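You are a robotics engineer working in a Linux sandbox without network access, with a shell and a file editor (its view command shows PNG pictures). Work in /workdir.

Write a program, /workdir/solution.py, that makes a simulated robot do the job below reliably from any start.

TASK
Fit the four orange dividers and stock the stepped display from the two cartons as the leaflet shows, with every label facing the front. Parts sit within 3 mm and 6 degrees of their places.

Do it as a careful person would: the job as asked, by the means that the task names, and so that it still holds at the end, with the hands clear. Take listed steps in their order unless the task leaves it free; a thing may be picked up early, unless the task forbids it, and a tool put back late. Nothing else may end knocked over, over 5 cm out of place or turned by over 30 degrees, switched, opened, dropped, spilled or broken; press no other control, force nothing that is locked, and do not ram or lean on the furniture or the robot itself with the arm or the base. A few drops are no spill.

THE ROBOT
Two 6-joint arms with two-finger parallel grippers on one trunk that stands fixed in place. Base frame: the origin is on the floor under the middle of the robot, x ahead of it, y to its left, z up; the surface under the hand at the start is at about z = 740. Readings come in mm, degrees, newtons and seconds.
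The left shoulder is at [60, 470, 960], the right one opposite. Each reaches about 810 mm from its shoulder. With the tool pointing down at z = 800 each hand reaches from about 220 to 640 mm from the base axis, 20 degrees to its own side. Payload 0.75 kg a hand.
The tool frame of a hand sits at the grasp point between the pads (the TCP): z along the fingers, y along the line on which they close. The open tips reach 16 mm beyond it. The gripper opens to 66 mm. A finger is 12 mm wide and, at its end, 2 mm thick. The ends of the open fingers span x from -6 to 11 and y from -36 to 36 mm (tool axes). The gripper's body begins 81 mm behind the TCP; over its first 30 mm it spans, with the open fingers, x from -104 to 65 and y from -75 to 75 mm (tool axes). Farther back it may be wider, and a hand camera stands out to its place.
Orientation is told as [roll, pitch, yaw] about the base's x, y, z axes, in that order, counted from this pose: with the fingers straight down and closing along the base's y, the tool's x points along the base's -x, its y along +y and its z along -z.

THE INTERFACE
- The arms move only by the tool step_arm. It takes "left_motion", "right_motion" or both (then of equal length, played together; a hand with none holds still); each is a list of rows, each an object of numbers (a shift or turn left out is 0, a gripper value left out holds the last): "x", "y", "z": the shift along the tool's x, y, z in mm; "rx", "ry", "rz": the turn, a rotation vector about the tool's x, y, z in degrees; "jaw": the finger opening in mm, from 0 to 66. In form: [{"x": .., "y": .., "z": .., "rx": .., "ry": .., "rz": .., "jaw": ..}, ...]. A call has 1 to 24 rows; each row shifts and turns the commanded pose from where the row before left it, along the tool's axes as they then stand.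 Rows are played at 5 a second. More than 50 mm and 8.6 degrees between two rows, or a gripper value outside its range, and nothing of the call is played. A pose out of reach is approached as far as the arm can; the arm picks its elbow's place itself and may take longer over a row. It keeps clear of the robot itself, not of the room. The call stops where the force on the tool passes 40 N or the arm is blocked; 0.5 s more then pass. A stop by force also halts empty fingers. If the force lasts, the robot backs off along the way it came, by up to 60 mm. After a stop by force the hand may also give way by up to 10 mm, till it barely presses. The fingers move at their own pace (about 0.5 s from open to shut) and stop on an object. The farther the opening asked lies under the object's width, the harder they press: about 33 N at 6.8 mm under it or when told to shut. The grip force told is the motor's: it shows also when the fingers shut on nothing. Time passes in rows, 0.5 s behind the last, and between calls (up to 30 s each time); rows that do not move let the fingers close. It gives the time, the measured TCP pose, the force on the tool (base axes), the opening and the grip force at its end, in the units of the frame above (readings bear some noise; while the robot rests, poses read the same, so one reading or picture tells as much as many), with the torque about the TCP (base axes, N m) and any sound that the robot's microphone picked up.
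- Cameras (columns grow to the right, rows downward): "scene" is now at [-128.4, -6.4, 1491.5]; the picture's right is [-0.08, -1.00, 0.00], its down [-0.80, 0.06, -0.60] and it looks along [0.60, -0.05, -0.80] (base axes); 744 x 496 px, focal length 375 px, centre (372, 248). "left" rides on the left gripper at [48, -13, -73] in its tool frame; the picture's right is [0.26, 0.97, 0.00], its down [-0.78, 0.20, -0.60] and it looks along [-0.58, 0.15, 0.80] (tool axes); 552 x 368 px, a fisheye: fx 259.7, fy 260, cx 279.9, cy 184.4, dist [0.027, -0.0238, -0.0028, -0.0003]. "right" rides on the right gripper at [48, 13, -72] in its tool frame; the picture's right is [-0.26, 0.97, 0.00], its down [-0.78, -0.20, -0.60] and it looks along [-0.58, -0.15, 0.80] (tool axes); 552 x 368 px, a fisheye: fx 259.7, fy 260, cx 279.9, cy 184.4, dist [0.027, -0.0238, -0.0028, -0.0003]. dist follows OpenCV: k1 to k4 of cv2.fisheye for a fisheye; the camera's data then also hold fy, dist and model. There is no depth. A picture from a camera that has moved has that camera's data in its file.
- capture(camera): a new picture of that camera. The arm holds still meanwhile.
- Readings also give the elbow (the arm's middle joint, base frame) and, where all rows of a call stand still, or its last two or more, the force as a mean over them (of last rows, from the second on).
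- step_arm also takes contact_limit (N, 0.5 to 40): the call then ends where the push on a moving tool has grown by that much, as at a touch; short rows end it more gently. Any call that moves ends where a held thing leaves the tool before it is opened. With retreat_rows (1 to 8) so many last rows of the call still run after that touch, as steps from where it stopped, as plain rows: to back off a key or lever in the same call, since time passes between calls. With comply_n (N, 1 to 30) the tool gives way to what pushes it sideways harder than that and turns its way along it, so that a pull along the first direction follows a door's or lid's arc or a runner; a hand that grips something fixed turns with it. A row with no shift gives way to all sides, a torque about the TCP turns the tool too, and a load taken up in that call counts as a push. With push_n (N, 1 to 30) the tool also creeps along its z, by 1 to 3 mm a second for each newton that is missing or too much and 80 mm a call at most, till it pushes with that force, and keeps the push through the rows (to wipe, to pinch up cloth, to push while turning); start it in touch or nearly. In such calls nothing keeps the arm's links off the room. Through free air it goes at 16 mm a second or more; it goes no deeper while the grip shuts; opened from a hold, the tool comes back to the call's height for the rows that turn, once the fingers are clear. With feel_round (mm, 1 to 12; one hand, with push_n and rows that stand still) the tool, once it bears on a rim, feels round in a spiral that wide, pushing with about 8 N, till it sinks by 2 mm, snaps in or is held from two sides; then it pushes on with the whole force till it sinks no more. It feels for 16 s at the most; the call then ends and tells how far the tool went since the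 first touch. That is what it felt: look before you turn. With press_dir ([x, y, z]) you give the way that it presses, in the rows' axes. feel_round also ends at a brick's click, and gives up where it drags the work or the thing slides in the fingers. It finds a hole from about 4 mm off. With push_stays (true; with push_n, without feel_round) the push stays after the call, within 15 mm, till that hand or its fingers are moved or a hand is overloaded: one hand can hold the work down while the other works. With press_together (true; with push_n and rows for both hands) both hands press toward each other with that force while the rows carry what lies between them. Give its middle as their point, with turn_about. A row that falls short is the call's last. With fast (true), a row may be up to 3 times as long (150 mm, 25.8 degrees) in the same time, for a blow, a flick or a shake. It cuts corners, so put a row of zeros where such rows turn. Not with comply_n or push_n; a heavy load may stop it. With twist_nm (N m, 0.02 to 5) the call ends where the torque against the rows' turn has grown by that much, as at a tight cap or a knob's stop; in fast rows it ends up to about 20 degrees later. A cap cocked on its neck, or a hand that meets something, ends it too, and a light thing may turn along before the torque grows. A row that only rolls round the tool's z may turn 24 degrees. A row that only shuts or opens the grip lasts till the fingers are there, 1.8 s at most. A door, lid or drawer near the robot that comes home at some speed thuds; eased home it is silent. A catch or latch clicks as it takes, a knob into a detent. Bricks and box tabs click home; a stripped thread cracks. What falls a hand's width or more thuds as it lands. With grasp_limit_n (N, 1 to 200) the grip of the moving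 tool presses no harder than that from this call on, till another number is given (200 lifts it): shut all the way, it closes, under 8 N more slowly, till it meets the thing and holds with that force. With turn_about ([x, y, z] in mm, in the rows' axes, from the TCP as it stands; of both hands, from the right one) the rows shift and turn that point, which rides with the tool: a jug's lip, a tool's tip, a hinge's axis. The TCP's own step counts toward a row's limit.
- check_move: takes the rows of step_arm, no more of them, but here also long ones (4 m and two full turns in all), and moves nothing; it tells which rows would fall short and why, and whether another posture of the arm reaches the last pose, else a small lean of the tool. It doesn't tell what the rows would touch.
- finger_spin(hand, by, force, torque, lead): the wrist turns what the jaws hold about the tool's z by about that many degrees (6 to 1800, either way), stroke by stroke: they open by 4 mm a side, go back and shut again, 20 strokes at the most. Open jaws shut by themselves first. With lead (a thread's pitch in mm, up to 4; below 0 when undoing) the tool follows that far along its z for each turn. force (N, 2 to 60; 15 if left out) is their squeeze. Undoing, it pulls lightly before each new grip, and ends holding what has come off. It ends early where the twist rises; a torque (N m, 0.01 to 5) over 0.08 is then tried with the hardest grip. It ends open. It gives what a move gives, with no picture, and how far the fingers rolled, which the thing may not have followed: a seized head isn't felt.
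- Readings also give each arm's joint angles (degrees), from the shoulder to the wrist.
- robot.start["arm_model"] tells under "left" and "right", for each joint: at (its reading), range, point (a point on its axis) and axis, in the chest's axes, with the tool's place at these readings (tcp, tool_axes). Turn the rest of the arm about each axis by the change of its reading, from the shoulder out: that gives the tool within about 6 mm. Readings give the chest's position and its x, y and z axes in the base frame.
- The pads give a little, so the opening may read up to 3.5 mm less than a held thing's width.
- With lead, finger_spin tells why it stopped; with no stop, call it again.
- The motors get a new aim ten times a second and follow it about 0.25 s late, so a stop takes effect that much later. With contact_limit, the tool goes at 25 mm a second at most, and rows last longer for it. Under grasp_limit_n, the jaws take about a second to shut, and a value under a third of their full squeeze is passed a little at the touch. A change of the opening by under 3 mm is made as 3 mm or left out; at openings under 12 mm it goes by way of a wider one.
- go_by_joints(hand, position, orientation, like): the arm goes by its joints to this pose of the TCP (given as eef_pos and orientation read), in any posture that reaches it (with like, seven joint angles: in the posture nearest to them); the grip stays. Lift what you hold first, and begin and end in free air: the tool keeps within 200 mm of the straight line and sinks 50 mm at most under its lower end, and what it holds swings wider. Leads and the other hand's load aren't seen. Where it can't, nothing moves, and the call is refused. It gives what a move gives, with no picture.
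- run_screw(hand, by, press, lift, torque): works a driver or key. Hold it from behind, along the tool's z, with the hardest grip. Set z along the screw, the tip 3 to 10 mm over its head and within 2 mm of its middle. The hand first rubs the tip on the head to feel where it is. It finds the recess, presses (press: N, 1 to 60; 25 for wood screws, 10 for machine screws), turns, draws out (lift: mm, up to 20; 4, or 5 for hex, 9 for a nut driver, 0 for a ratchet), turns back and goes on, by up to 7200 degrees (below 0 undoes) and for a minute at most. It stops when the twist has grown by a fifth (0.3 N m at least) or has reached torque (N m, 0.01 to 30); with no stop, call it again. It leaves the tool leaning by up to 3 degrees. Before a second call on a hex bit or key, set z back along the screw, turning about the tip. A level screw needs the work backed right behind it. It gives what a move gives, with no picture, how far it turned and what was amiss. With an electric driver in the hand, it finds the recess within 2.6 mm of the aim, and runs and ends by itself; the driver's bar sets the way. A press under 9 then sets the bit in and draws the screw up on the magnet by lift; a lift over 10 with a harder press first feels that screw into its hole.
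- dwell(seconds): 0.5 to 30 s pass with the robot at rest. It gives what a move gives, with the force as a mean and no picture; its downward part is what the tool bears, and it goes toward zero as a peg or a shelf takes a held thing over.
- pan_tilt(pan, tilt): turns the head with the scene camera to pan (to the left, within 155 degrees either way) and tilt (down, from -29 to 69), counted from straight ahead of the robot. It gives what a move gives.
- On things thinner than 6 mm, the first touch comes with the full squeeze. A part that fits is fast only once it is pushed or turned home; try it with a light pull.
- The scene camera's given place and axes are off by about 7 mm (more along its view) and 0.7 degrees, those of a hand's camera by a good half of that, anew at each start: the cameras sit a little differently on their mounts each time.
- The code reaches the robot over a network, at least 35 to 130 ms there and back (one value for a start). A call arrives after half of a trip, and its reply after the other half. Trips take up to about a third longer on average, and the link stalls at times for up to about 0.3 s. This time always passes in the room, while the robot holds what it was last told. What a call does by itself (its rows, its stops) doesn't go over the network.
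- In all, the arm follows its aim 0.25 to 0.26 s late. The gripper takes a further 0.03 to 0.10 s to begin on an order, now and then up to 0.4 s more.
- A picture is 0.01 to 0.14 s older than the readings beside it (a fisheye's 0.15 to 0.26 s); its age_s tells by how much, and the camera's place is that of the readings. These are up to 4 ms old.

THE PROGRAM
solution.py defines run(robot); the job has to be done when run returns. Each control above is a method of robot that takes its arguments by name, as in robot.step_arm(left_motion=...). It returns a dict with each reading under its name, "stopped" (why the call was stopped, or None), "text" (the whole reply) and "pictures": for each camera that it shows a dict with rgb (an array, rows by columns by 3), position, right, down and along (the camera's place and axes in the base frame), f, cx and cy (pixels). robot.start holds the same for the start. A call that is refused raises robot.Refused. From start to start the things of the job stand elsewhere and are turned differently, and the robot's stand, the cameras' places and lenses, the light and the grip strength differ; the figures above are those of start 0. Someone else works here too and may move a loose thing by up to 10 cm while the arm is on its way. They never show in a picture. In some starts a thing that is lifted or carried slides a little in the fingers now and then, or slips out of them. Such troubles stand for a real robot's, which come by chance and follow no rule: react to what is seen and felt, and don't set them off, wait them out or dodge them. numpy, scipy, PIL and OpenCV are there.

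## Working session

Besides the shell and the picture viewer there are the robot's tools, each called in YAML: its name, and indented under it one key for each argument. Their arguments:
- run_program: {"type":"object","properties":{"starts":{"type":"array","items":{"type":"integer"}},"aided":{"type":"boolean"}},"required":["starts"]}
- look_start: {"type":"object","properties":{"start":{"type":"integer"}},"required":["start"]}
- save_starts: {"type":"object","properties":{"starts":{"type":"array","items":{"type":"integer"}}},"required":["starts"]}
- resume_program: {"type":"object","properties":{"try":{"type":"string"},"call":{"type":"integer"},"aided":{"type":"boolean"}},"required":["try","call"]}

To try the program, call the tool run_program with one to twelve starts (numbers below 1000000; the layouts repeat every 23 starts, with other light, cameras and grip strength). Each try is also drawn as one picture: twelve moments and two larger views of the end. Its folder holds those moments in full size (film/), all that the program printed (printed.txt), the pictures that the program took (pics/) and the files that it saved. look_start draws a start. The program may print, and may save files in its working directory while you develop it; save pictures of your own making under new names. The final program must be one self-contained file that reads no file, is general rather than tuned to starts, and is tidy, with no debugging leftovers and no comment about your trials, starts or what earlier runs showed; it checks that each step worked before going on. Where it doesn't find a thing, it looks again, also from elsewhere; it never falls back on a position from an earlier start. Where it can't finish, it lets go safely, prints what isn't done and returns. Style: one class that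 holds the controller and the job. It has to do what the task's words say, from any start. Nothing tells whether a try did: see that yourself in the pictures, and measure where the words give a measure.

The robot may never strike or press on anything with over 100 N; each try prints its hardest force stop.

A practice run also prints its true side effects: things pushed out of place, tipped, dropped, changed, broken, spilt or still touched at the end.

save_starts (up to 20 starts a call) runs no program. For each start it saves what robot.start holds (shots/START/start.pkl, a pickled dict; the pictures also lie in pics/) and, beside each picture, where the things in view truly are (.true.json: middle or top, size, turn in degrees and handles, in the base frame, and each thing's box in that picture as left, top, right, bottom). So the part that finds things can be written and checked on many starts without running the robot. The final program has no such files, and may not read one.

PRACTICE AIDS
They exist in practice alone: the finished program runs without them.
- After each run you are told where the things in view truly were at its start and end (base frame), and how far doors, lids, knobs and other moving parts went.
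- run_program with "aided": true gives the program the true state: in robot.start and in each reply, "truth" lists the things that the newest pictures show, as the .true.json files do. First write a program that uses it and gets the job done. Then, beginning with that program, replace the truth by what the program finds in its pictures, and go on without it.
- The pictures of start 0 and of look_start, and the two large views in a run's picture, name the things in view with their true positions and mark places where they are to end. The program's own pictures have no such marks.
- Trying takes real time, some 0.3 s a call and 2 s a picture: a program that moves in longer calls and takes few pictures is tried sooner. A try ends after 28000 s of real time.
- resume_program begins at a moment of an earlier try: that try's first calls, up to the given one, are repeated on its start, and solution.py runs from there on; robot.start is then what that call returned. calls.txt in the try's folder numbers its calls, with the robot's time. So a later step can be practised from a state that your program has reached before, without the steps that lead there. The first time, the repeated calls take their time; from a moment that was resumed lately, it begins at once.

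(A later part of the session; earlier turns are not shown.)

```bash
cd /workdir/w; cat p7_robot.py; cat p6_plan.py
```

```text
# ------------------------------------------------------------------ the robot and its job

# What is calibrated: the display's x, y, z and heading, and for each arm its joints' offsets,
# their give under load and the camera's seat on the hand.
OWN = {'left': slice(4, 19), 'right': slice(19, 34)}
ERROR_SPREAD = np.array([15, 15, 2, 1.5] + [1, 1, 1, 2.5, 2.5, 2.5, 0.1, 0.2, 0.4, 4, 4, 4, 0.4, 0.4, 0.4] * 2)
SIGHTING_NOISE = np.diag(np.square([0.25, 0.25, 0.25, 0.06, 0.06, 0.06]))
# Views for the calibration: ahead of and beside the display's origin, height, azimuth inward, pitch.
CALIBRATION_VIEWS = ((-70, 130, 240, 10, 0), (-30, 40, 165, 0, 0), (20, 170, 180, 50, 0), (0, 0, 150, 40, 25),
                     (-70, 60, 125, -20, 15), (-50, 120, 120, 0, 40), (10, 50, 130, 70, 35), (-40, 20, 115, 0, 55))
# Views for the survey: x, y to the arm's side, height, azimuth outward, pitch.
SURVEY_VIEWS = ((350, 170, 1010, -35, -8), (460, 270, 1010, 40, 0), (520, 480, 1010, -40, 0))


class Trouble(Exception):
    """A step did not work out."""


class Stocker:
    def __init__(self, robot):
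        self.robot = robot
        self.arms = {hand: Record(bias=np.zeros(6), doubt=1, way=np.zeros(6), held=None, parked=False, lost=False)
                     for hand in SIDES}
        self.errors, self.sightings = np.zeros(len(ERROR_SPREAD)), []
        self.display = Record(shape=DISPLAY, pose=pose((520, 0, TABLE)))
        self.display_guess = self.display.pose
        self.things, self.places = [], []
        self.note(robot.start)
        for hand, arm in self.arms.items():
            arm.aim = arm.read
            arm.mount = inverse(arm.read) @ make_view(robot.start['pictures'][hand]).pose

    def call(self, control, **arguments):
        try:
            return getattr(self.robot, control)(**arguments)
        except self.robot.Refused as refusal:
            raise Trouble(f'{control} was refused: {refusal}') from refusal

    # -------------------------------------------------------------- where the hands truly are

    def note(self, reply):
        for hand, arm in self.arms.items():
            turn = Rotation.from_euler('xyz', reply[hand + '_orientation'], degrees=True).as_matrix()
            arm.read = pose(reply[hand + '_eef_pos'], turn * [-1, 1, -1])
            arm.jaw = reply[hand + '_grip_width']
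            arm.posture = {name: list(reply[f'{hand}_{key}']) for name, key in (
                ('position', 'eef_pos'), ('orientation', 'orientation'), ('like', 'joint angles'))}

    def slack(self, hand, torques, errors):
        """True joint angles less the read ones."""
        own = errors[OWN[hand]]
        return own[:6] + torques * [0, own[6], own[7], own[8], own[8], 0]

    def tool(self, hand, read=None, errors=None):
        joints = joints_for(hand, self.arms[hand].read if read is None else read)
        torques = loads(chain(hand, joints))
        return chain(hand, joints + self.slack(hand, torques, self.errors if errors is None else errors))[-1]

    def misfit(self, sighting, errors):
        """How far a camera was seen to be from where the calibration puts it."""
        mount = nudged(self.arms[sighting.hand].mount, errors[OWN[sighting.hand]][9:])
        if sighting.read is None:
            return difference(mount, sighting.camera)
        display = nudged(self.display_guess, np.r_[errors[:3], 0, 0, errors[3]])
        return difference(self.tool(sighting.hand, sighting.read, errors) @ mount, display @ sighting.camera)

    def learn(self, hand, read, camera, evidence):
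        """Adds a camera pose as seen against the display, or with no reading against the fingers."""
        sighting = Record(hand=hand, read=read, camera=camera,
                          weight=np.linalg.solve(np.eye(6) + evidence @ SIGHTING_NOISE, evidence))
        self.sightings.append(sighting)
        for each in self.sightings if len(self.sightings) % 8 == 0 else [sighting]:
            now = self.misfit(each, self.errors)
            each.rates = np.zeros((6, len(self.errors)))
            for k in np.r_[:4, OWN[each.hand]]:
                each.rates[:, k] = (now - self.misfit(each, self.errors + 0.01 * np.eye(len(self.errors))[k])) / 0.01
        for _ in range(2):
            matrix, vector = np.diag(1 / ERROR_SPREAD ** 2), -self.errors / ERROR_SPREAD ** 2
            for each in self.sightings:
                off = self.misfit(each, self.errors)
                trust = 1 / (1 + off @ each.weight @ off / 30) if hasattr(each, 'settled') else 1
                matrix += trust * each.rates.T @ each.weight @ each.rates
                vector += trust * each.rates.T @ each.weight @ off
            self.errors = self.errors + np.linalg.solve(matrix, vector)
            sighting.settled = True
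        self.display.pose = nudged(self.display_guess, np.r_[self.errors[:3], 0, 0, self.errors[3]])

    # -------------------------------------------------------------- pictures

    def fingers(self, hand, tool):
        return [Record(shape=form, pose=tool @ pose(Y * side * self.arms[hand].jaw / 2)) for side, form in FINGERS.items()]

    def snap(self, hand):
        """A picture by the hand's camera, posed by the calibration."""
        view, arm = make_view(self.call('capture', camera=hand)['pictures'][hand]), self.arms[hand]
        view.read, view.tool = arm.read, self.tool(hand)
        view.pose = view.guess = view.tool @ nudged(arm.mount, self.errors[OWN[hand]][9:])
        view.firm = firmness(0.8, 0.8, 0.8, 0.2, 0.2, 0.2)
        view.blockers = self.fingers(hand, view.tool)
        return view

    def sight_fingers(self, hand):
        view = self.snap(hand)
        view.pose = view.guess = inverse(view.tool) @ view.pose
        view.firm, view.blockers = firmness(5, 5, 5, 0.4, 0.4, 0.4), []
        fingers = self.fingers(hand, np.eye(4))
        shifts = spread(*[np.arange(-12, 12.1, 1.5)] * 3)
        scores = sum(edge_scores(view, one, [other], np.array([shifted(one.pose, -shift) for shift in shifts]), 4)
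                     for one, other in (fingers, fingers[::-1]))
        view.pose = shifted(view.pose, shifts[scores.argmax()])
        fit([view], fingers, [], fingers, (8, 8, 8, 5, 5, 5, 3, 3, 3, 2, 2))
        if min(finger.match for finger in fingers) > 0.3:
            self.learn(hand, None, view.pose, view.evidence / 2)
        return fingers

    def sight_display(self, hand):
        view = self.snap(hand)
        scenery, outcomes = self.obstacles(), []
        known = sum(s.hand == hand and s.read is not None for s in self.sightings)
        starts = [view.pose]
        if known < 3:
            eye, span = view.pose[:3, 3], np.linspace(-1, 1, 15) * (3 if known else 7)
            options = np.array([nudged(self.display.pose, np.r_[0, 0, 0, a, b, c], eye)
                                for a in span for b in span for c in span[::2]])
            starts += [self.display.pose @ inverse(option) @ view.pose for option in likely_displays(view, options)]
        for view.guess in starts:
            view.pose, view.firm = view.guess, firmness(8, 8, 8, 2, 2, 2)
            fit([view], [self.display], [], scenery, (9, 9, 6, 6, 3, 3, 2, 2))
            outcomes.append((self.display.match, view.pose, view.evidence))
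        match, camera, evidence = max(outcomes, key=lambda outcome: outcome[0])
        if match > 0.45:
            self.learn(hand, view.read, inverse(self.display.pose) @ camera, evidence)
        return match > 0.45

    # -------------------------------------------------------------- moving

    def send(self, hand, aims, jaw=None, rest=0, **options):
        """Plays poses as the motors count them, then rests for some rows."""
        arm, rows = self.arms[hand], []
        for aim in aims:
            step = difference(arm.aim, aim)
            count = int(max(norm(step[:3]) / 49, norm(step[3:]) / 8.4)) + 1
            for _ in range(count):
                local = step.reshape(2, 3) @ arm.aim[:3, :3] / count
                rows.append(dict(zip(('x', 'y', 'z', 'rx', 'ry', 'rz'), local.ravel().tolist())))
                arm.aim = nudged(arm.aim, step / count)
        rows += [{'x': 0.0} for _ in range(rest if rows or rest else 1)]
        if jaw is not None:
            rows[0]['jaw'] = float(np.clip(jaw, 0, OPEN))
        for first in range(0, len(rows), 24):
            reply = self.call('step_arm', **{hand + '_motion': rows[first:first + 24]}, **options)
            self.note(reply)
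            if reply['stopped'] or 'out of reach' in reply['text']:
                arm.aim, arm.lost = arm.read, True
                print(reply['text'][:400])  # DEV
                raise Trouble(f"the {hand} arm stopped: {reply['stopped'] or 'out of reach'}")

    def follow(self, hand, path, jaw=None, rest=2, free=True):
        """Takes the arm through true joint angles, leading each joint by what holds it back.

        What is left of the error after a move in free air goes into the lead of the next.
        """
        arm, aims, start = self.arms[hand], [], self.joints(hand)
        for before, joints in zip([start, *path], path):
            torques = loads(chain(hand, joints), arm.held.shape.weight if arm.held else 0)
            was, arm.way = arm.way, np.clip(arm.way + (joints - before) / 0.25, -1, 1)
            lead = drag(torques) * arm.way - sag(torques) - self.slack(hand, torques, self.errors) + arm.bias
            for aim in [before] * int(abs(arm.way[1] - was[1]) > 1.2) + [joints]:
                aims.append(chain(hand, np.clip(aim + lead, *COMMAND_RANGE))[-1])
        self.send(hand, aims, jaw, rest)
        arm.doubt = min(arm.doubt + 0.2 + np.abs(path[-1] - start).max() / 20, 2)
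        if rest and free:
            gain = arm.doubt / (arm.doubt + 1)
            arm.bias = np.clip(arm.bias + gain * (path[-1] - self.joints(hand)), -3.5, 3.5)
            arm.doubt *= 1 - gain

    def glide(self, hand, *goals, stride=9, jaw=None, rest=2, free=True):
        """Takes the tool along straight lines."""
        poses = [self.tool(hand)]
        for goal in goals:
            start, step = poses[-1], difference(poses[-1], goal)
            count = int(max(norm(step[:3]), 3 * norm(step[3:])) / stride) + 1
            poses += [between(start, goal, share) for share in np.arange(1, count + 1) / count]
        self.follow(hand, joints_for(hand, np.array(poses[1:])), jaw, rest, free)

    def strain(self, hand, tools):
        return strain(joints_for(hand, tools) - self.errors[OWN[hand]][:6])

    def joints(self, hand):
        return joints_for(hand, self.tool(hand))

    def obstacles(self, *but):
        shelf = Record(shape=FURNITURE, pose=self.display.pose)
        return [shelf, self.display] + [thing for thing in self.things if not any(thing is other for other in but)]

    def clearance(self, hand, joints, jaw, obstacles, load=None):
        """The least gap between the room and the arm with the thing that it carries."""
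        frames = chain(hand, joints)
        points = arm_points(frames, jaw)
        if load is not None:
            points = np.vstack([points, carry(frames[-1] @ load.in_hand, load.shape.edge[::4])])
        return gaps(points, obstacles + [BASE]).min()

    def swing(self, hand, start, goal, gap_at, least):
        """Joint angles from start to goal in steps that are the shorter the closer things are, and the risk."""
        shift = norm(chain(hand, goal)[-1][:3, 3] - chain(hand, start)[-1][:3, 3])
        length = max(shift, 4 * np.abs(goal - start).max(), 8 * np.abs(goal - start)[:2].max(), 1)
        path, share, risk = [], 0, 0
        while share < 1:
            gap = gap_at(start + share * (goal - start))
            stride = min(np.clip(0.8 * gap, 7, 32), 12 + share * length, 5 + 0.5 * (1 - share) * length)
            risk += stride * (40 * np.exp(-max(gap, -3) / 6) if gap > least else 1000)
            share = min(1, share + stride / length)
            path.append(start + share * (goal - start))
        return path, length + risk

    def travel(self, hand, goal, jaw=None, rest=2):
        """Takes the tool, and what it holds, to a pose by the clearest way."""
        arm, here = self.arms[hand], self.tool(hand)
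        gap_at = partial(self.clearance, hand, jaw=max(jaw or 0, arm.jaw), obstacles=self.obstacles(arm.held), load=arm.held)
        steps = [Z * rise - X * back for rise in (0, 45, 95, 150, 230) for back in (0, 90) if rise or back]
        nodes = [here, goal]
        for end in (here, goal):
            dodges = [(-25, 0, 25), (0, 25, 25), (0, -25, 25)] if gap_at(joints_for(hand, end)) < 8 else []
            nodes += [pulled_in(hand, shifted(end, step)) for step in steps + dodges]
        joints = joints_for(hand, np.array(nodes))
        least = min(3, gap_at(joints[0]), gap_at(joints[1])) - 2
        costs = 60 + norm(np.array(nodes)[:, None, :3, 3] - np.array(nodes)[:, :3, 3])
        costs[:, 2:][:, ~np.isfinite(self.strain(hand, np.array(nodes[2:])))] = np.inf
        paths = {}
        while (way := cheapest_way(costs)) and (fresh := [edge for edge in zip(way, way[1:]) if edge not in paths]):
            for a, b in fresh:
                paths[a, b], cost = self.swing(hand, joints[a], joints[b], gap_at, least)
                costs[a, b] = 60 + cost
        if not way or costs[way[:-1], way[1:]].sum() > 8000:
            raise Trouble(f'the {hand} hand has no clear way')
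        arm.parked = False
        for edge in zip(way, way[1:]):
            self.follow(hand, paths[edge], jaw, rest if edge[1] == 1 else 0)

    def park(self, hand):
        """Takes the arm out of the way; there, after a stop, it is given a known aim again."""
        arm = self.arms[hand]
        if not arm.parked:
            self.travel(hand, tool_pose((320, 590 * SIDES[hand], 1050), 0, 0), rest=0)
            arm.parked = True
        if arm.lost:
            arm.aim, arm.lost, arm.bias = arm.read, False, np.zeros(6)
            self.note(self.call('go_by_joints', hand=hand, **arm.posture))

    def visit(self, hand, goal, jaw=None):
        """Travels with the other arm out of the way, and comes to rest for a picture."""
        self.park('left' if hand == 'right' else 'right')
        self.travel(hand, goal, jaw, rest=3)

    # -------------------------------------------------------------- getting to know the place

    def overview(self):
        """A picture by the head's camera with both arms out of its way."""
        for hand in SIDES:
            self.park(hand)
        return make_view(self.call('capture', camera='scene')['pictures']['scene'])

    def find_display(self):
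        options = np.array([pose((x, y, TABLE), Z * turn) for x in range(420, 660, 3)
                            for y in range(-200, 201, 6) for turn in (-6, -3, 0, 3, 6)])
        for pan, tilt in ((0, 44), (0, 52), (12, 44), (-12, 44)):
            self.call('pan_tilt', pan=pan, tilt=tilt)
            view = self.overview()
            trials = []
            for option in likely_displays(view, options):
                display = Record(shape=DISPLAY, pose=option, guess=option, firm=firmness(30, 30, 0.01, 0.01, 0.01, 4))
                view.pose, view.firm = view.guess, firmness(8, 8, 12, 1, 1, 1)
                fit([view], [display], [display], [display], (5, 5, 5, 3, 3, 2, 2))
                trials.append((display, view.pose))
            display, camera = max(trials, key=lambda trial: trial[0].match)
            if display.match > 0.5:
                self.display, self.display_guess, self.head = display, display.pose, inverse(display.pose) @ camera
                return
        raise Trouble('the display is not in sight')

    def survey(self, close=True):
        """Finds everything that is not yet in its place, by the head's camera and, if close, by those of the hands."""
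        view = self.overview()
        view.pose = view.guess = self.display.pose @ self.head
        view.firm, views = firmness(4, 4, 4, 0.4, 0.4, 0.4), [view]
        self.things, wanted = [thing for thing in self.things if thing.home], list(STOCK)
        fit(views, [self.display], [], self.obstacles(), (5, 5, 3, 3, 2, 2))
        for hand, side in SIDES.items() if close else ():
            for x, y, z, azimuth, pitch in SURVEY_VIEWS:
                self.visit(hand, pulled_in(hand, tool_pose((x, y * side, z), azimuth * side, pitch)), OPEN)
                views.append(self.snap(hand))
        for thing in self.things:
            wanted.remove(thing.shape)
        self.things += find_things(views, wanted, self.obstacles())
        for place in self.places:
            place.thing = place.thing if place.thing in self.things else None

    def calibrate(self, hand):
        """Learns an arm's errors from views of its own fingers and of the display; views that fail are taken again."""
        side, views = SIDES[hand], list(CALIBRATION_VIEWS)
        self.travel(hand, tool_pose((340, 200 * side, 1020), -20 * side, -10))
        for jaw in (OPEN, 40, 14):
            self.send(hand, [], jaw, rest=2)
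            self.sight_fingers(hand)
        for ahead, beside, height, azimuth, pitch in CALIBRATION_VIEWS * 2:
            if (ahead, beside, height, azimuth, pitch) in views:
                spot = self.display.pose @ tool_pose((ahead, beside * side, height), -azimuth * side, pitch)
                with suppress(Trouble):
                    self.travel(hand, pulled_in(hand, spot), jaw=OPEN, rest=3)
                    if self.sight_display(hand):
                        views.remove((ahead, beside, height, azimuth, pitch))
        self.park(hand)
        if len(views) > len(CALIBRATION_VIEWS) / 2:
            raise Trouble(f'the {hand} camera does not make out the display')


# ------------------------------------------------------------------ how things are held and where they go

OPEN, SHUT, FINGERTIP, LIFT, STAND_OFF = 66, 1.2, 17, 42, 50
PITCHES = (0, 12, 24, 35, 45, 53, 60, 66, 72)


def grasps_at(spot, width, cost=0.0, azimuths=range(-180, 180, 10), pitches=PITCHES, roll=0, slope=90, short=0):
    """Poses of the tool in a thing's frame, aimed at the spot and short of it by so much.

    The hand comes along its fingers, or at the slope if that is steeper.
    """
    return [Record(tool=tool_pose(spot, azimuth, pitch, roll) @ pose(-short * Z), contact=short * Z, width=width,
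                   cost=cost + abs(pitch - 25) / 50, away=pose(turn=Y * max(pitch - slope, 0))[:3, :3] @ -Z)
            for azimuth in azimuths for pitch in pitches]


def backed(tool, grasp, distance=STAND_OFF):
    return tool @ pose(grasp.away * distance)


def leaning(slot, roll):
    """The pose of a divider that stands in the mouth of a slot and leans toward the nearer arm."""
    return slot @ pose(Z * (SLOT_DEPTH - 5), -X * roll * np.sign(slot[1, 3]))


def kind(form, name, weight, squeeze, grasps, period=360):
    form.name, form.weight, form.squeeze, form.grasps, form.period = name, weight, squeeze, grasps, period
    form.tools = np.array([[grasp.tool, backed(grasp.tool, grasp), shifted(grasp.tool, Z * LIFT / 2)] for grasp in grasps])


kind(TALC, 'talc', 1.5, 20, grasps_at((0, 0, 157), 44, short=6) + grasps_at((0, 0, 161), 44, 0.5, pitches=PITCHES[6:], short=6))
kind(CAN, 'can', 1.2, 18, grasps_at((0, 0, 116), 49, 0.1) + grasps_at((0, 0, 88), 49, -0.1, pitches=PITCHES[3:]))
kind(GEL, 'gel', 1.5, 18, grasps_at((0, 0, 128), 30, 0.2, short=6) + grasps_at((0, 0, 78), 52, 0, pitches=PITCHES[3:]))
kind(TUB, 'tub', 0.6, 12, grasps_at((0, 0, 79), 51, short=7))
kind(GLUE, 'glue', 0.8, 15, grasps_at((0, 0, 86), 19, short=11))
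kind(BOX, 'toothpaste', 1.0, 10, [grasp for side in (1, -1) for grasp in (
    grasps_at((0, 0, 28), 40, 0.0, (90 * side,), PITCHES[:4])
    + grasps_at((-4.4, 0, 36), 42, 0.3, (90 * side,), (0, 12), -14 * side)
    + grasps_at((-4.4, 0, 36), 42, 1.5, (90 * side,), (24,), -14 * side))])
kind(DIVIDER, 'divider', 0.15, 30, [grasp for x, z, cost, azimuths, pitches in (
    (0, 32, 0, (0,), PITCHES[:7]), (-7, 32, 0.3, (0,), (45, 53, 60)), (-14, 32, 0.6, (0,), (53, 60)),
    (-21, 32, 1, (0,), (53, 60)), (-27, 32, 2, (0,), (56, 62)), (-27, 32, 9, (0,), (45, 50)),
    (-27, 32, 4, (-1.5, 1.5), (56, 62)), (-27, 40, 4, (0,), (56, 62)))
    for grasp in grasps_at((x, 0, z), 4, cost, azimuths, pitches, slope=30, short=14)], 180)

ROUND = (CAN, GEL, TUB)
GOODS = ROUND + (TALC, GLUE, BOX, DIVIDER)
STOCK = [CARTON] * 2 + [TALC] * 2 + [GEL] + [CAN] * 2 + [BOX] * 2 + [TUB] * 2 + [GLUE, REST] + [DIVIDER] * 4
# The leaflet's steps in their order: what goes where, in the display's frame.
STEPS = (
    [(DIVIDER, BACK[0], y, BACK[1]) for y in SLOTS],
    [(DIVIDER, FRONT[0], y, FRONT[1]) for y in SLOTS],
    [(form, 136.1, y, BACK[1]) for form, y in ((TALC, 167.6), (TALC, 79.3), (CAN, -10.1), (CAN, -85.2), (GEL, -171.7))],
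    [(BOX, 48.5, 123.3, FRONT[1])],
    [(BOX, 48.5, 123.3, FRONT[1] + 33.3)],
    [(form, 48.5, y, FRONT[1]) for form, y in ((TUB, -10), (TUB, -85.1), (GLUE, -171.1))])
```

```bash
cd /workdir/w; cat p1_geom.py p2_models.py; cut -c1-150 p2_sheet.py | head -8; cat p2_tail.py
```

```text
import base64
from contextlib import suppress
from functools import partial

import cv2
import numpy as np
from scipy.optimize import linear_sum_assignment
from scipy.sparse.csgraph import dijkstra
from scipy.spatial import ConvexHull
from scipy.spatial.transform import Rotation


class Record:
    """A bundle of named values."""

    def __init__(self, **values):
        vars(self).update(values)


# ------------------------------------------------------------------ poses (mm, degrees)

X, Y, Z = np.eye(3)


def pose(place=(0, 0, 0), turn=(0, 0, 0)):
    """4x4 pose from a place and a rotation vector or matrix."""
    turn = np.asarray(turn, float)
    out = np.eye(4)
    out[:3, :3] = turn if turn.ndim == 2 else cv2.Rodrigues(np.radians(turn))[0]
    out[:3, 3] = place
    return out


def inverse(frame):
    return pose(-frame[:3, 3] @ frame[:3, :3], frame[:3, :3].T)


def carry(frame, points):
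    return points @ frame[:3, :3].T + frame[:3, 3]


def shifted(frame, shift):
    return pose(frame[:3, 3] + shift, frame[:3, :3])


def nudged(frame, step, pivot=None):
    """The frame shifted by step[:3] and turned by step[3:] about the pivot, in world axes."""
    pivot = frame[:3, 3] if pivot is None else pivot
    return pose(pivot + step[:3], step[3:]) @ shifted(frame, -pivot)


def difference(start, goal):
    """The step for which nudged(start, step) is the goal."""
    turn = Rotation.from_matrix(goal[:3, :3] @ start[:3, :3].T).as_rotvec(degrees=True)
    return np.concatenate([goal[:3, 3] - start[:3, 3], turn])


def between(start, goal, share):
    return nudged(start, difference(start, goal) * share)


def heading(frame):
    return np.degrees(np.arctan2(frame[1, 0], frame[0, 0]))


def lean(frame):
    return np.degrees(np.arccos(np.clip(frame[2, 2], -1, 1)))


def wrapped(angle, period=360):
    return (angle + period / 2) % period - period / 2


def norm(vectors):
    return np.linalg.norm(vectors, axis=-1)


def unit(vectors):
    return vectors / (norm(vectors)[..., None] + 1e-12)


# ------------------------------------------------------------------ shapes made of convex solids


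def block(xs, ys, zs):
    return np.array([(x, y, z) for x in xs for y in ys for z in zs], float)


def ring(angles, deep, wide, squareness=2.0):
    """Points of an oval; angle 0 is its front, on the -x side."""
    c, s = np.cos(np.radians(angles)), np.sin(np.radians(angles))
    radius = (np.abs(c / deep) ** squareness + np.abs(s / wide) ** squareness) ** (-1 / squareness)
    return np.stack([-c * radius, -s * radius], -1)


def drum(*levels):
    """Corners of a round solid; each level is its height and the arguments of ring."""
    angles = np.arange(5, 360, 10)
    return np.vstack([np.c_[ring(angles, *size), np.full(len(angles), z)] for z, *size in levels])


def shape(parts, spacing=3.0, shaded=False):
    """Face planes and edge samples of convex solids, each given as (corners, colour).

    The outline of a shaded shape may look lighter or darker than what is behind it.
    """
    planes, samples = [], []
    for index, (corners, _) in enumerate(parts):
        hull = ConvexHull(corners)
        faces = hull.equations
        planes.append(faces[np.unique(faces.round(3) + 0.0, axis=0, return_index=True)[1]])
        for face, (triangle, neighbours) in enumerate(zip(hull.simplices, hull.neighbors)):
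            for opposite, other in enumerate(neighbours):
                a, b = corners[np.delete(triangle, opposite)]
                count = round(norm(b - a) / spacing + 0.3)
                if other > face and count and faces[face, :3] @ faces[other, :3] < 0.9995:
                    rest = np.r_[(b - a) / count, faces[face, :3], faces[other, :3], index]
                    points = a + np.outer((np.arange(count) + 0.5) / count, b - a)
                    samples.append(np.c_[points, np.tile(rest, (count, 1))])
    samples = np.vstack(samples)
    corners = np.vstack([part[0] for part in parts])
    low, high = corners.min(0), corners.max(0)
    return Record(parts=parts, planes=np.vstack(planes).astype(np.float32),
                  firsts=np.cumsum([0] + [len(p) for p in planes[:-1]]),
                  colours=np.array([part[1] for part in parts], float),
                  edge=samples[:, :3], along=samples[:, 3:6], sides=samples[:, 6:12].reshape(-1, 2, 3),
                  owner=samples[:, 12].astype(int), corners=corners, low=low, high=high,
                  middle=(low + high) / 2, radius=norm(corners - (low + high) / 2).max(), shaded=shaded, labels=[], trim=0)


def foot(form, frame):
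    """Where a shape would stand if it were let go at this pose: under its origin, at the height of its lowest corner."""
    return np.r_[frame[:2, 3], carry(frame, form.corners)[:, 2].min() - form.low[2]]


def cast(origin, rays, things):
    """For each ray the distance to the first hit, the thing, its solid and its colour."""
    depth = np.full(len(rays), np.inf)
    which, solid = np.full((2, len(rays)), -1)
    colour = np.tile(WALL, (len(rays), 1))
    for index, thing in enumerate(things):
        form = thing.shape
        start, ways = carry(inverse(thing.pose), origin), rays @ thing.pose[:3, :3]
        ends = (np.array([form.low, form.high])[:, None] - start) / np.where(ways == 0, 1e-9, ways)
        near = np.flatnonzero(np.maximum(ends.min(0).max(1), 0) < ends.max(0).min(1) + 1)
        if not len(near):
            continue
        slope = ways[near].astype(np.float32) @ form.planes[:, :3].T
        slope[slope == 0] = 1e-9
        reach = -(form.planes @ np.r_[start, 1]).astype(np.float32) / slope
        enter = np.maximum.reduceat(np.where(slope < 0, reach, -np.inf), form.firsts, axis=1)
        leave = np.minimum.reduceat(np.where(slope > 0, reach, np.inf), form.firsts, axis=1)
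        enter[(enter > leave) | (enter <= 0)] = np.inf
        first, distance = enter.argmin(1), enter.min(1)
        closer = distance < depth[near]
        hit = near[closer]
        depth[hit], which[hit], solid[hit] = distance[closer], index, first[closer]
        colour[hit] = form.colours[first[closer]]
    return depth, which, solid, colour


def gaps(points, things, far=40.0):
    """How far each point is from the nearest of the things, up to far; negative inside."""
    gap = np.full(len(points), far)
    low, high = points.min(0) - far, points.max(0) + far
    for thing in things:
        form = thing.shape
        middle = carry(thing.pose, form.middle)
        if norm(middle - np.clip(middle, low, high)) > form.radius:
            continue
        local = (points - thing.pose[:3, 3]) @ thing.pose[:3, :3]
        outside = np.maximum(np.maximum(form.low - local, local - form.high), 0)
        near = np.flatnonzero(np.einsum('nk,nk->n', outside, outside) < far ** 2)
        if len(near):
            height = local[near].astype(np.float32) @ form.planes[:, :3].T + form.planes[:, 3]
            gap[near] = np.minimum(gap[near], np.maximum.reduceat(height, form.firsts, axis=1).min(1))
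    return gap


# ------------------------------------------------------------------ what the things look like

TABLE = 740.0
LENS_RADIUS, GAMMA = 272, 2.4
WHITE, WALL, WOOD, BLACK = (1, 1, 1), (0.82, 0.82, 0.78), (0.75, 0.62, 0.47), (0.17, 0.17, 0.17)
TEAL, YELLOW, SLATE = (0.22, 0.47, 0.52), (0.98, 0.92, 0.5), (0.42, 0.46, 0.5)
ORANGE, CARD, PALE = (0.85, 0.3, 0.15), (0.62, 0.46, 0.3), (0.93, 0.91, 0.9)
SAGE, BLUE, MINT, PLUM = (0.5, 0.63, 0.38), (0.4, 0.7, 0.95), (0.85, 0.92, 0.6), (0.45, 0.3, 0.48)

# Display frame: the middle of its front bottom edge, x into its depth, y to the left.
FRONT, BACK = (48.8, 11), (136.8, 45)
SLOTS, SLOT_DEPTH = (31.6, -126.9), 13.3
BACK_LIP = (97.4, 58.4)
REST_PITCH = 50


def display_shape():
    inner = (-213.6, 213.6)
    parts = [(block(xs, inner, (0, top)), WHITE) for xs, top in (
        ((0, 9.4), 24.5), ((9.4, 88), FRONT[1]), ((88, BACK_LIP[0]), BACK_LIP[1]),
        ((BACK_LIP[0], 175.8), BACK[1]), ((175.8, 185.4), 118.6))]
    for ys in ((213.6, 223.2), (-223.2, -213.6)):
        parts += [(block((0, 88), ys, (0, 38.7)), WHITE), (block((88, 185.4), ys, (0, 72.8)), WHITE)]
    for x, low, high, inset in ((0, -0.8, 24.5, 2.6), (88, 45.2, 58.4, 0.9), (175.8, 77.9, 118.6, 0)):
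        parts.append((block((x - 0.05, x), inner, (low, high)), TEAL))
        for y in (123.9, -47, -171.1) if inset else ():
            parts.append((block((x - 0.1, x - 0.05), (y - 19.2, y + 19.2), (low + inset, high - inset)), YELLOW))
    for y in SLOTS:
        for (x, floor), top in ((FRONT, 24.1), (BACK, 58.3)):
            parts.append((block((x - 38.75, x + 38.75), (y - 6.5, y + 6.5), (floor, top)), SLATE))
            parts.append((block((x - 35.9, x + 35.9), (y - 3.9, y + 3.9), (top, top + 0.03)), BLACK))
    return shape(parts, 4)


def finger_shape(side):
    tip = np.array([(6.1, 0, 17.2), (-3.9, 0, 17.3), (5.6, 2, 18.2), (-6, 2, 17), (13, 7, -35), (16.2, 24.2, -33.6),
                    (-29.4, 7.1, -54), (-30, 26, -53), (1.6, 7.1, -53.2)])
    root = np.array([(x, y, z) for y in (8.1, 26.3) for x, z in (
        (12, -33), (20.6, -39.5), (24.5, -44.5), (25, -49.8), (16, -60), (12.5, -79.4), (-30, -80), (-33.8, -56.6))])
    return shape([(tip * [1, side, 1], BLACK), (root * [1, side, 1], BLACK)], 2)


def rest_shape():
    return shape([(block((-40, 40), (-95, 95), (0, 4)), CARD)]
                 + [(block((-38, 38), (y - 6, y + 6), (4, 24)), CARD) for y in REST_PITCH * np.arange(-1.5, 2)], 4)


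def carton_shape():
    xs, ys = (-135, 135), (-100, 100)
    return shape([(block(xs, ys, (0, 4)), CARD)]
                 + [(block(wall, ys, (0, 35)), CARD) for wall in ((-135, -131), (131, 135))]
                 + [(block(xs, wall, (0, 35)), CARD) for wall in ((-100, -96), (96, 100))], 5)


DISPLAY, REST, CARTON = display_shape(), rest_shape(), carton_shape()
DIVIDER = shape([(block((-34, 34), (-2, 2), (0, 48)), ORANGE)], 2, True)
COLLAR = shape([(block((-44, 44), (-11, 11), (0, 26)), CARD)], 100)
# The table, the leaflet's shelf, the leaflet, and the shelf's shadow.
FURNITURE = shape([(block((-320, 450), (-690, 690), (-30, 0)), WOOD), (block((245, 420), (-305, 305), (130, 155)), WHITE),
                   (block((270, 420), (-230, 230), (155, 500)), WHITE), (block((190, 450), (-340, 340), (-1, 0.1)), CARD)], 100)
# The room that the robot keeps for its own base.
BASE = Record(shape=shape([(block((-300, 210), (-700, 700), (700, 828)), BLACK)], 200), pose=pose())
TALC = shape([(drum((3, 20, 34, 3.1), (6, 23.9, 35, 3.1), (124.2, 23.9, 35, 3.1), (140.2, 16.2, 23.4, 2.7)), PALE),
              (drum((140.2, 20, 20), (146.3, 20, 20)), SAGE), (drum((146.3, 22.1, 22.1), (166.6, 22.1, 22.1)), SAGE)], 2.5, True)
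CAN = shape([(drum((2, 23.7, 23.7), (76, 23.7, 23.7)), BLACK), (drum((76, 24.4, 24.4), (127.7, 24.4, 24.4)), BLACK)], 2.5, True)
GEL = shape([(drum((3, 25, 25), (91.9, 25.8, 25.8), (115.5, 11.9, 11.9)), BLUE),
             (drum((115.5, 12, 12), (119.3, 12, 12)), PALE), (drum((119.3, 14.9, 14.9), (136.1, 14.9, 14.9)), PALE)], 2.5, True)
TUB = shape([(drum((3, 25.6, 25.6), (6, 27.7, 27.7), (54.5, 27.7, 27.7), (68.2, 22.1, 22.1)), PALE),
             (drum((68.2, 23, 23), (73.9, 23, 23)), PALE), (drum((73.9, 25.5, 25.5), (85.5, 25.5, 25.5)), PALE)], 2.5, True)
GLUE = shape([(drum((2.5, 13.8, 18), (7, 16.1, 21.4), (63.4, 16.1, 21.4), (75.2, 8.9, 8.9)), PALE),
              (drum((75.2, 9.7, 9.7), (91.1, 9.7, 9.7)), PALE),
              (drum((91.1, 7.9, 7.9), (96.5, 6.5, 6.5), (108.9, 2.3, 2.3)), PALE)], 2.5, True)
BOX = shape([(block(xs, (-72.8, 72.8), zs), colour) for xs, zs, colour in (
    ((-19.9, 19.9), (0, 4.3), PLUM), ((-19.9, 19.9), (4.3, 34), MINT), ((-19.9, -15.4), (34, 34.03), PLUM))], 2.5, True)
FINGERS = {side: finger_shape(side) for side in (1, -1)}
MOUNTS = {'left': pose((48, -13, -71.7), (-31.2, -24.02, 72.44)),
          'right': pose((48, 13, -71.7), (-25.76, -33.46, 100.77))}


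def wrapper(size, angles, heights):
    """The points of a label that is wrapped round an oval, about one to the millimetre."""
    count = round(np.radians(angles[1] - angles[0]) * (size[0] + size[1]) / 2)
    line = ring(np.linspace(*angles, count), *size)
    return np.array([np.c_[line, np.full(count, z)] for z in range(heights[1], heights[0], -1)])


def panel(corner, down, rows):
    """The points of a flat label as wide as the toothpaste box."""
    return corner - Y * np.arange(142)[:, None] + down * np.arange(rows)[:, None, None]


LABEL_POINTS = ((TALC, wrapper((23.9, 35, 3.1), (-58, 58), (6, 120))), (CAN, wrapper((24.4, 24.4), (-75, 55), (7, 83)) * [0.975, 0.975, 1]),
                (GEL, wrapper((25.9, 25.9), (-95, 95), (6, 76))), (TUB, wrapper((27.7, 27.7), (-85, 150), (8, 56))),
                (GLUE, wrapper((16.2, 21.6), (-80, 80), (6, 52))),
                (BOX, panel((18.5, 70.5, 34), -X, 38)), (BOX, panel((-19.9, 70.5, 32.5), -Z, 30)))
# The labels one below the other, a pixel to each of their points, as a WebP picture.
LABEL_SHEET = """
UklGRpYMAABXRUJQVlA4IIoMAAAwVgCdASqQAKYBPsFYpkynpSQiqhQLSPAYCWludGBoeRom2aSErujj6V0TnesA409rkNmqjfUQi3G4j5o5XlBUpwPQZE/+
djLTTp91i38w8yYPDFOnH9TqgIWk//tUAiOrPlcnxk5gIWgkkC3GbGGopBxnvBJeVShk+4sfDFSJ39prBbcFIoI6uC/TmFFq8UGg0r0W6AdHdE2ftT/74opO
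IYFO9WPx2Fq5U1OvbvOntyGa7qjfoT2580QtC2wywDxDdJpUkFhRGOdxAbxyQc64FW5RJINtxRFmkyWrKFhS2U5GCRcxmaAc0Re5ZLsowr7Im5DxKAuhQYzy
1EODC3cxrEkRrVmmA05Aj8ekQqelepMZaqRHLnZCYtnub991FH6TekhqSn6XYguof3ZjGR2YJ1r3zgu6ms9q5EC1feuw5fVY9+VhKGct7DpG+IOiXMknjRfp
TERFrtmdDdLnDQI75OTOb+tpNEu5cEsDQHUBUe+5c28wpyIO+9Ten3XZOnjdCknH46tQ7yFPufxT5jqhhdrCv1FIt9QAuS16fOj0Zon58860bQ8mhopsid3z
+kt2Yc2HV8mE2Tin6Eh45mhJavMtWtc/bOSdtr/aVdgX2SDEXfADkguvk3xvyG0PMR7UTv7Xv7p7lItKiQLi3cHl+bYFRgbElgZeN8kZ7I9qjLnMajHsEi1J


def attach_labels():
    sheet = cv2.imdecode(np.frombuffer(base64.b64decode(LABEL_SHEET), np.uint8), cv2.IMREAD_GRAYSCALE)
    for form, points in LABEL_POINTS:
        rows, columns = points.shape[:2]
        normals = unit(np.cross(np.gradient(points, axis=0), np.gradient(points, axis=1)))
        form.labels.append(Record(points=points, normals=normals, ink=sheet[:rows, :columns] / 255))
        if form is CAN:
            form.labels.append(Record(points=points * [-1, -1, 1], normals=normals * [-1, -1, 1], ink=form.labels[0].ink))
        sheet = sheet[rows:]


attach_labels()
```

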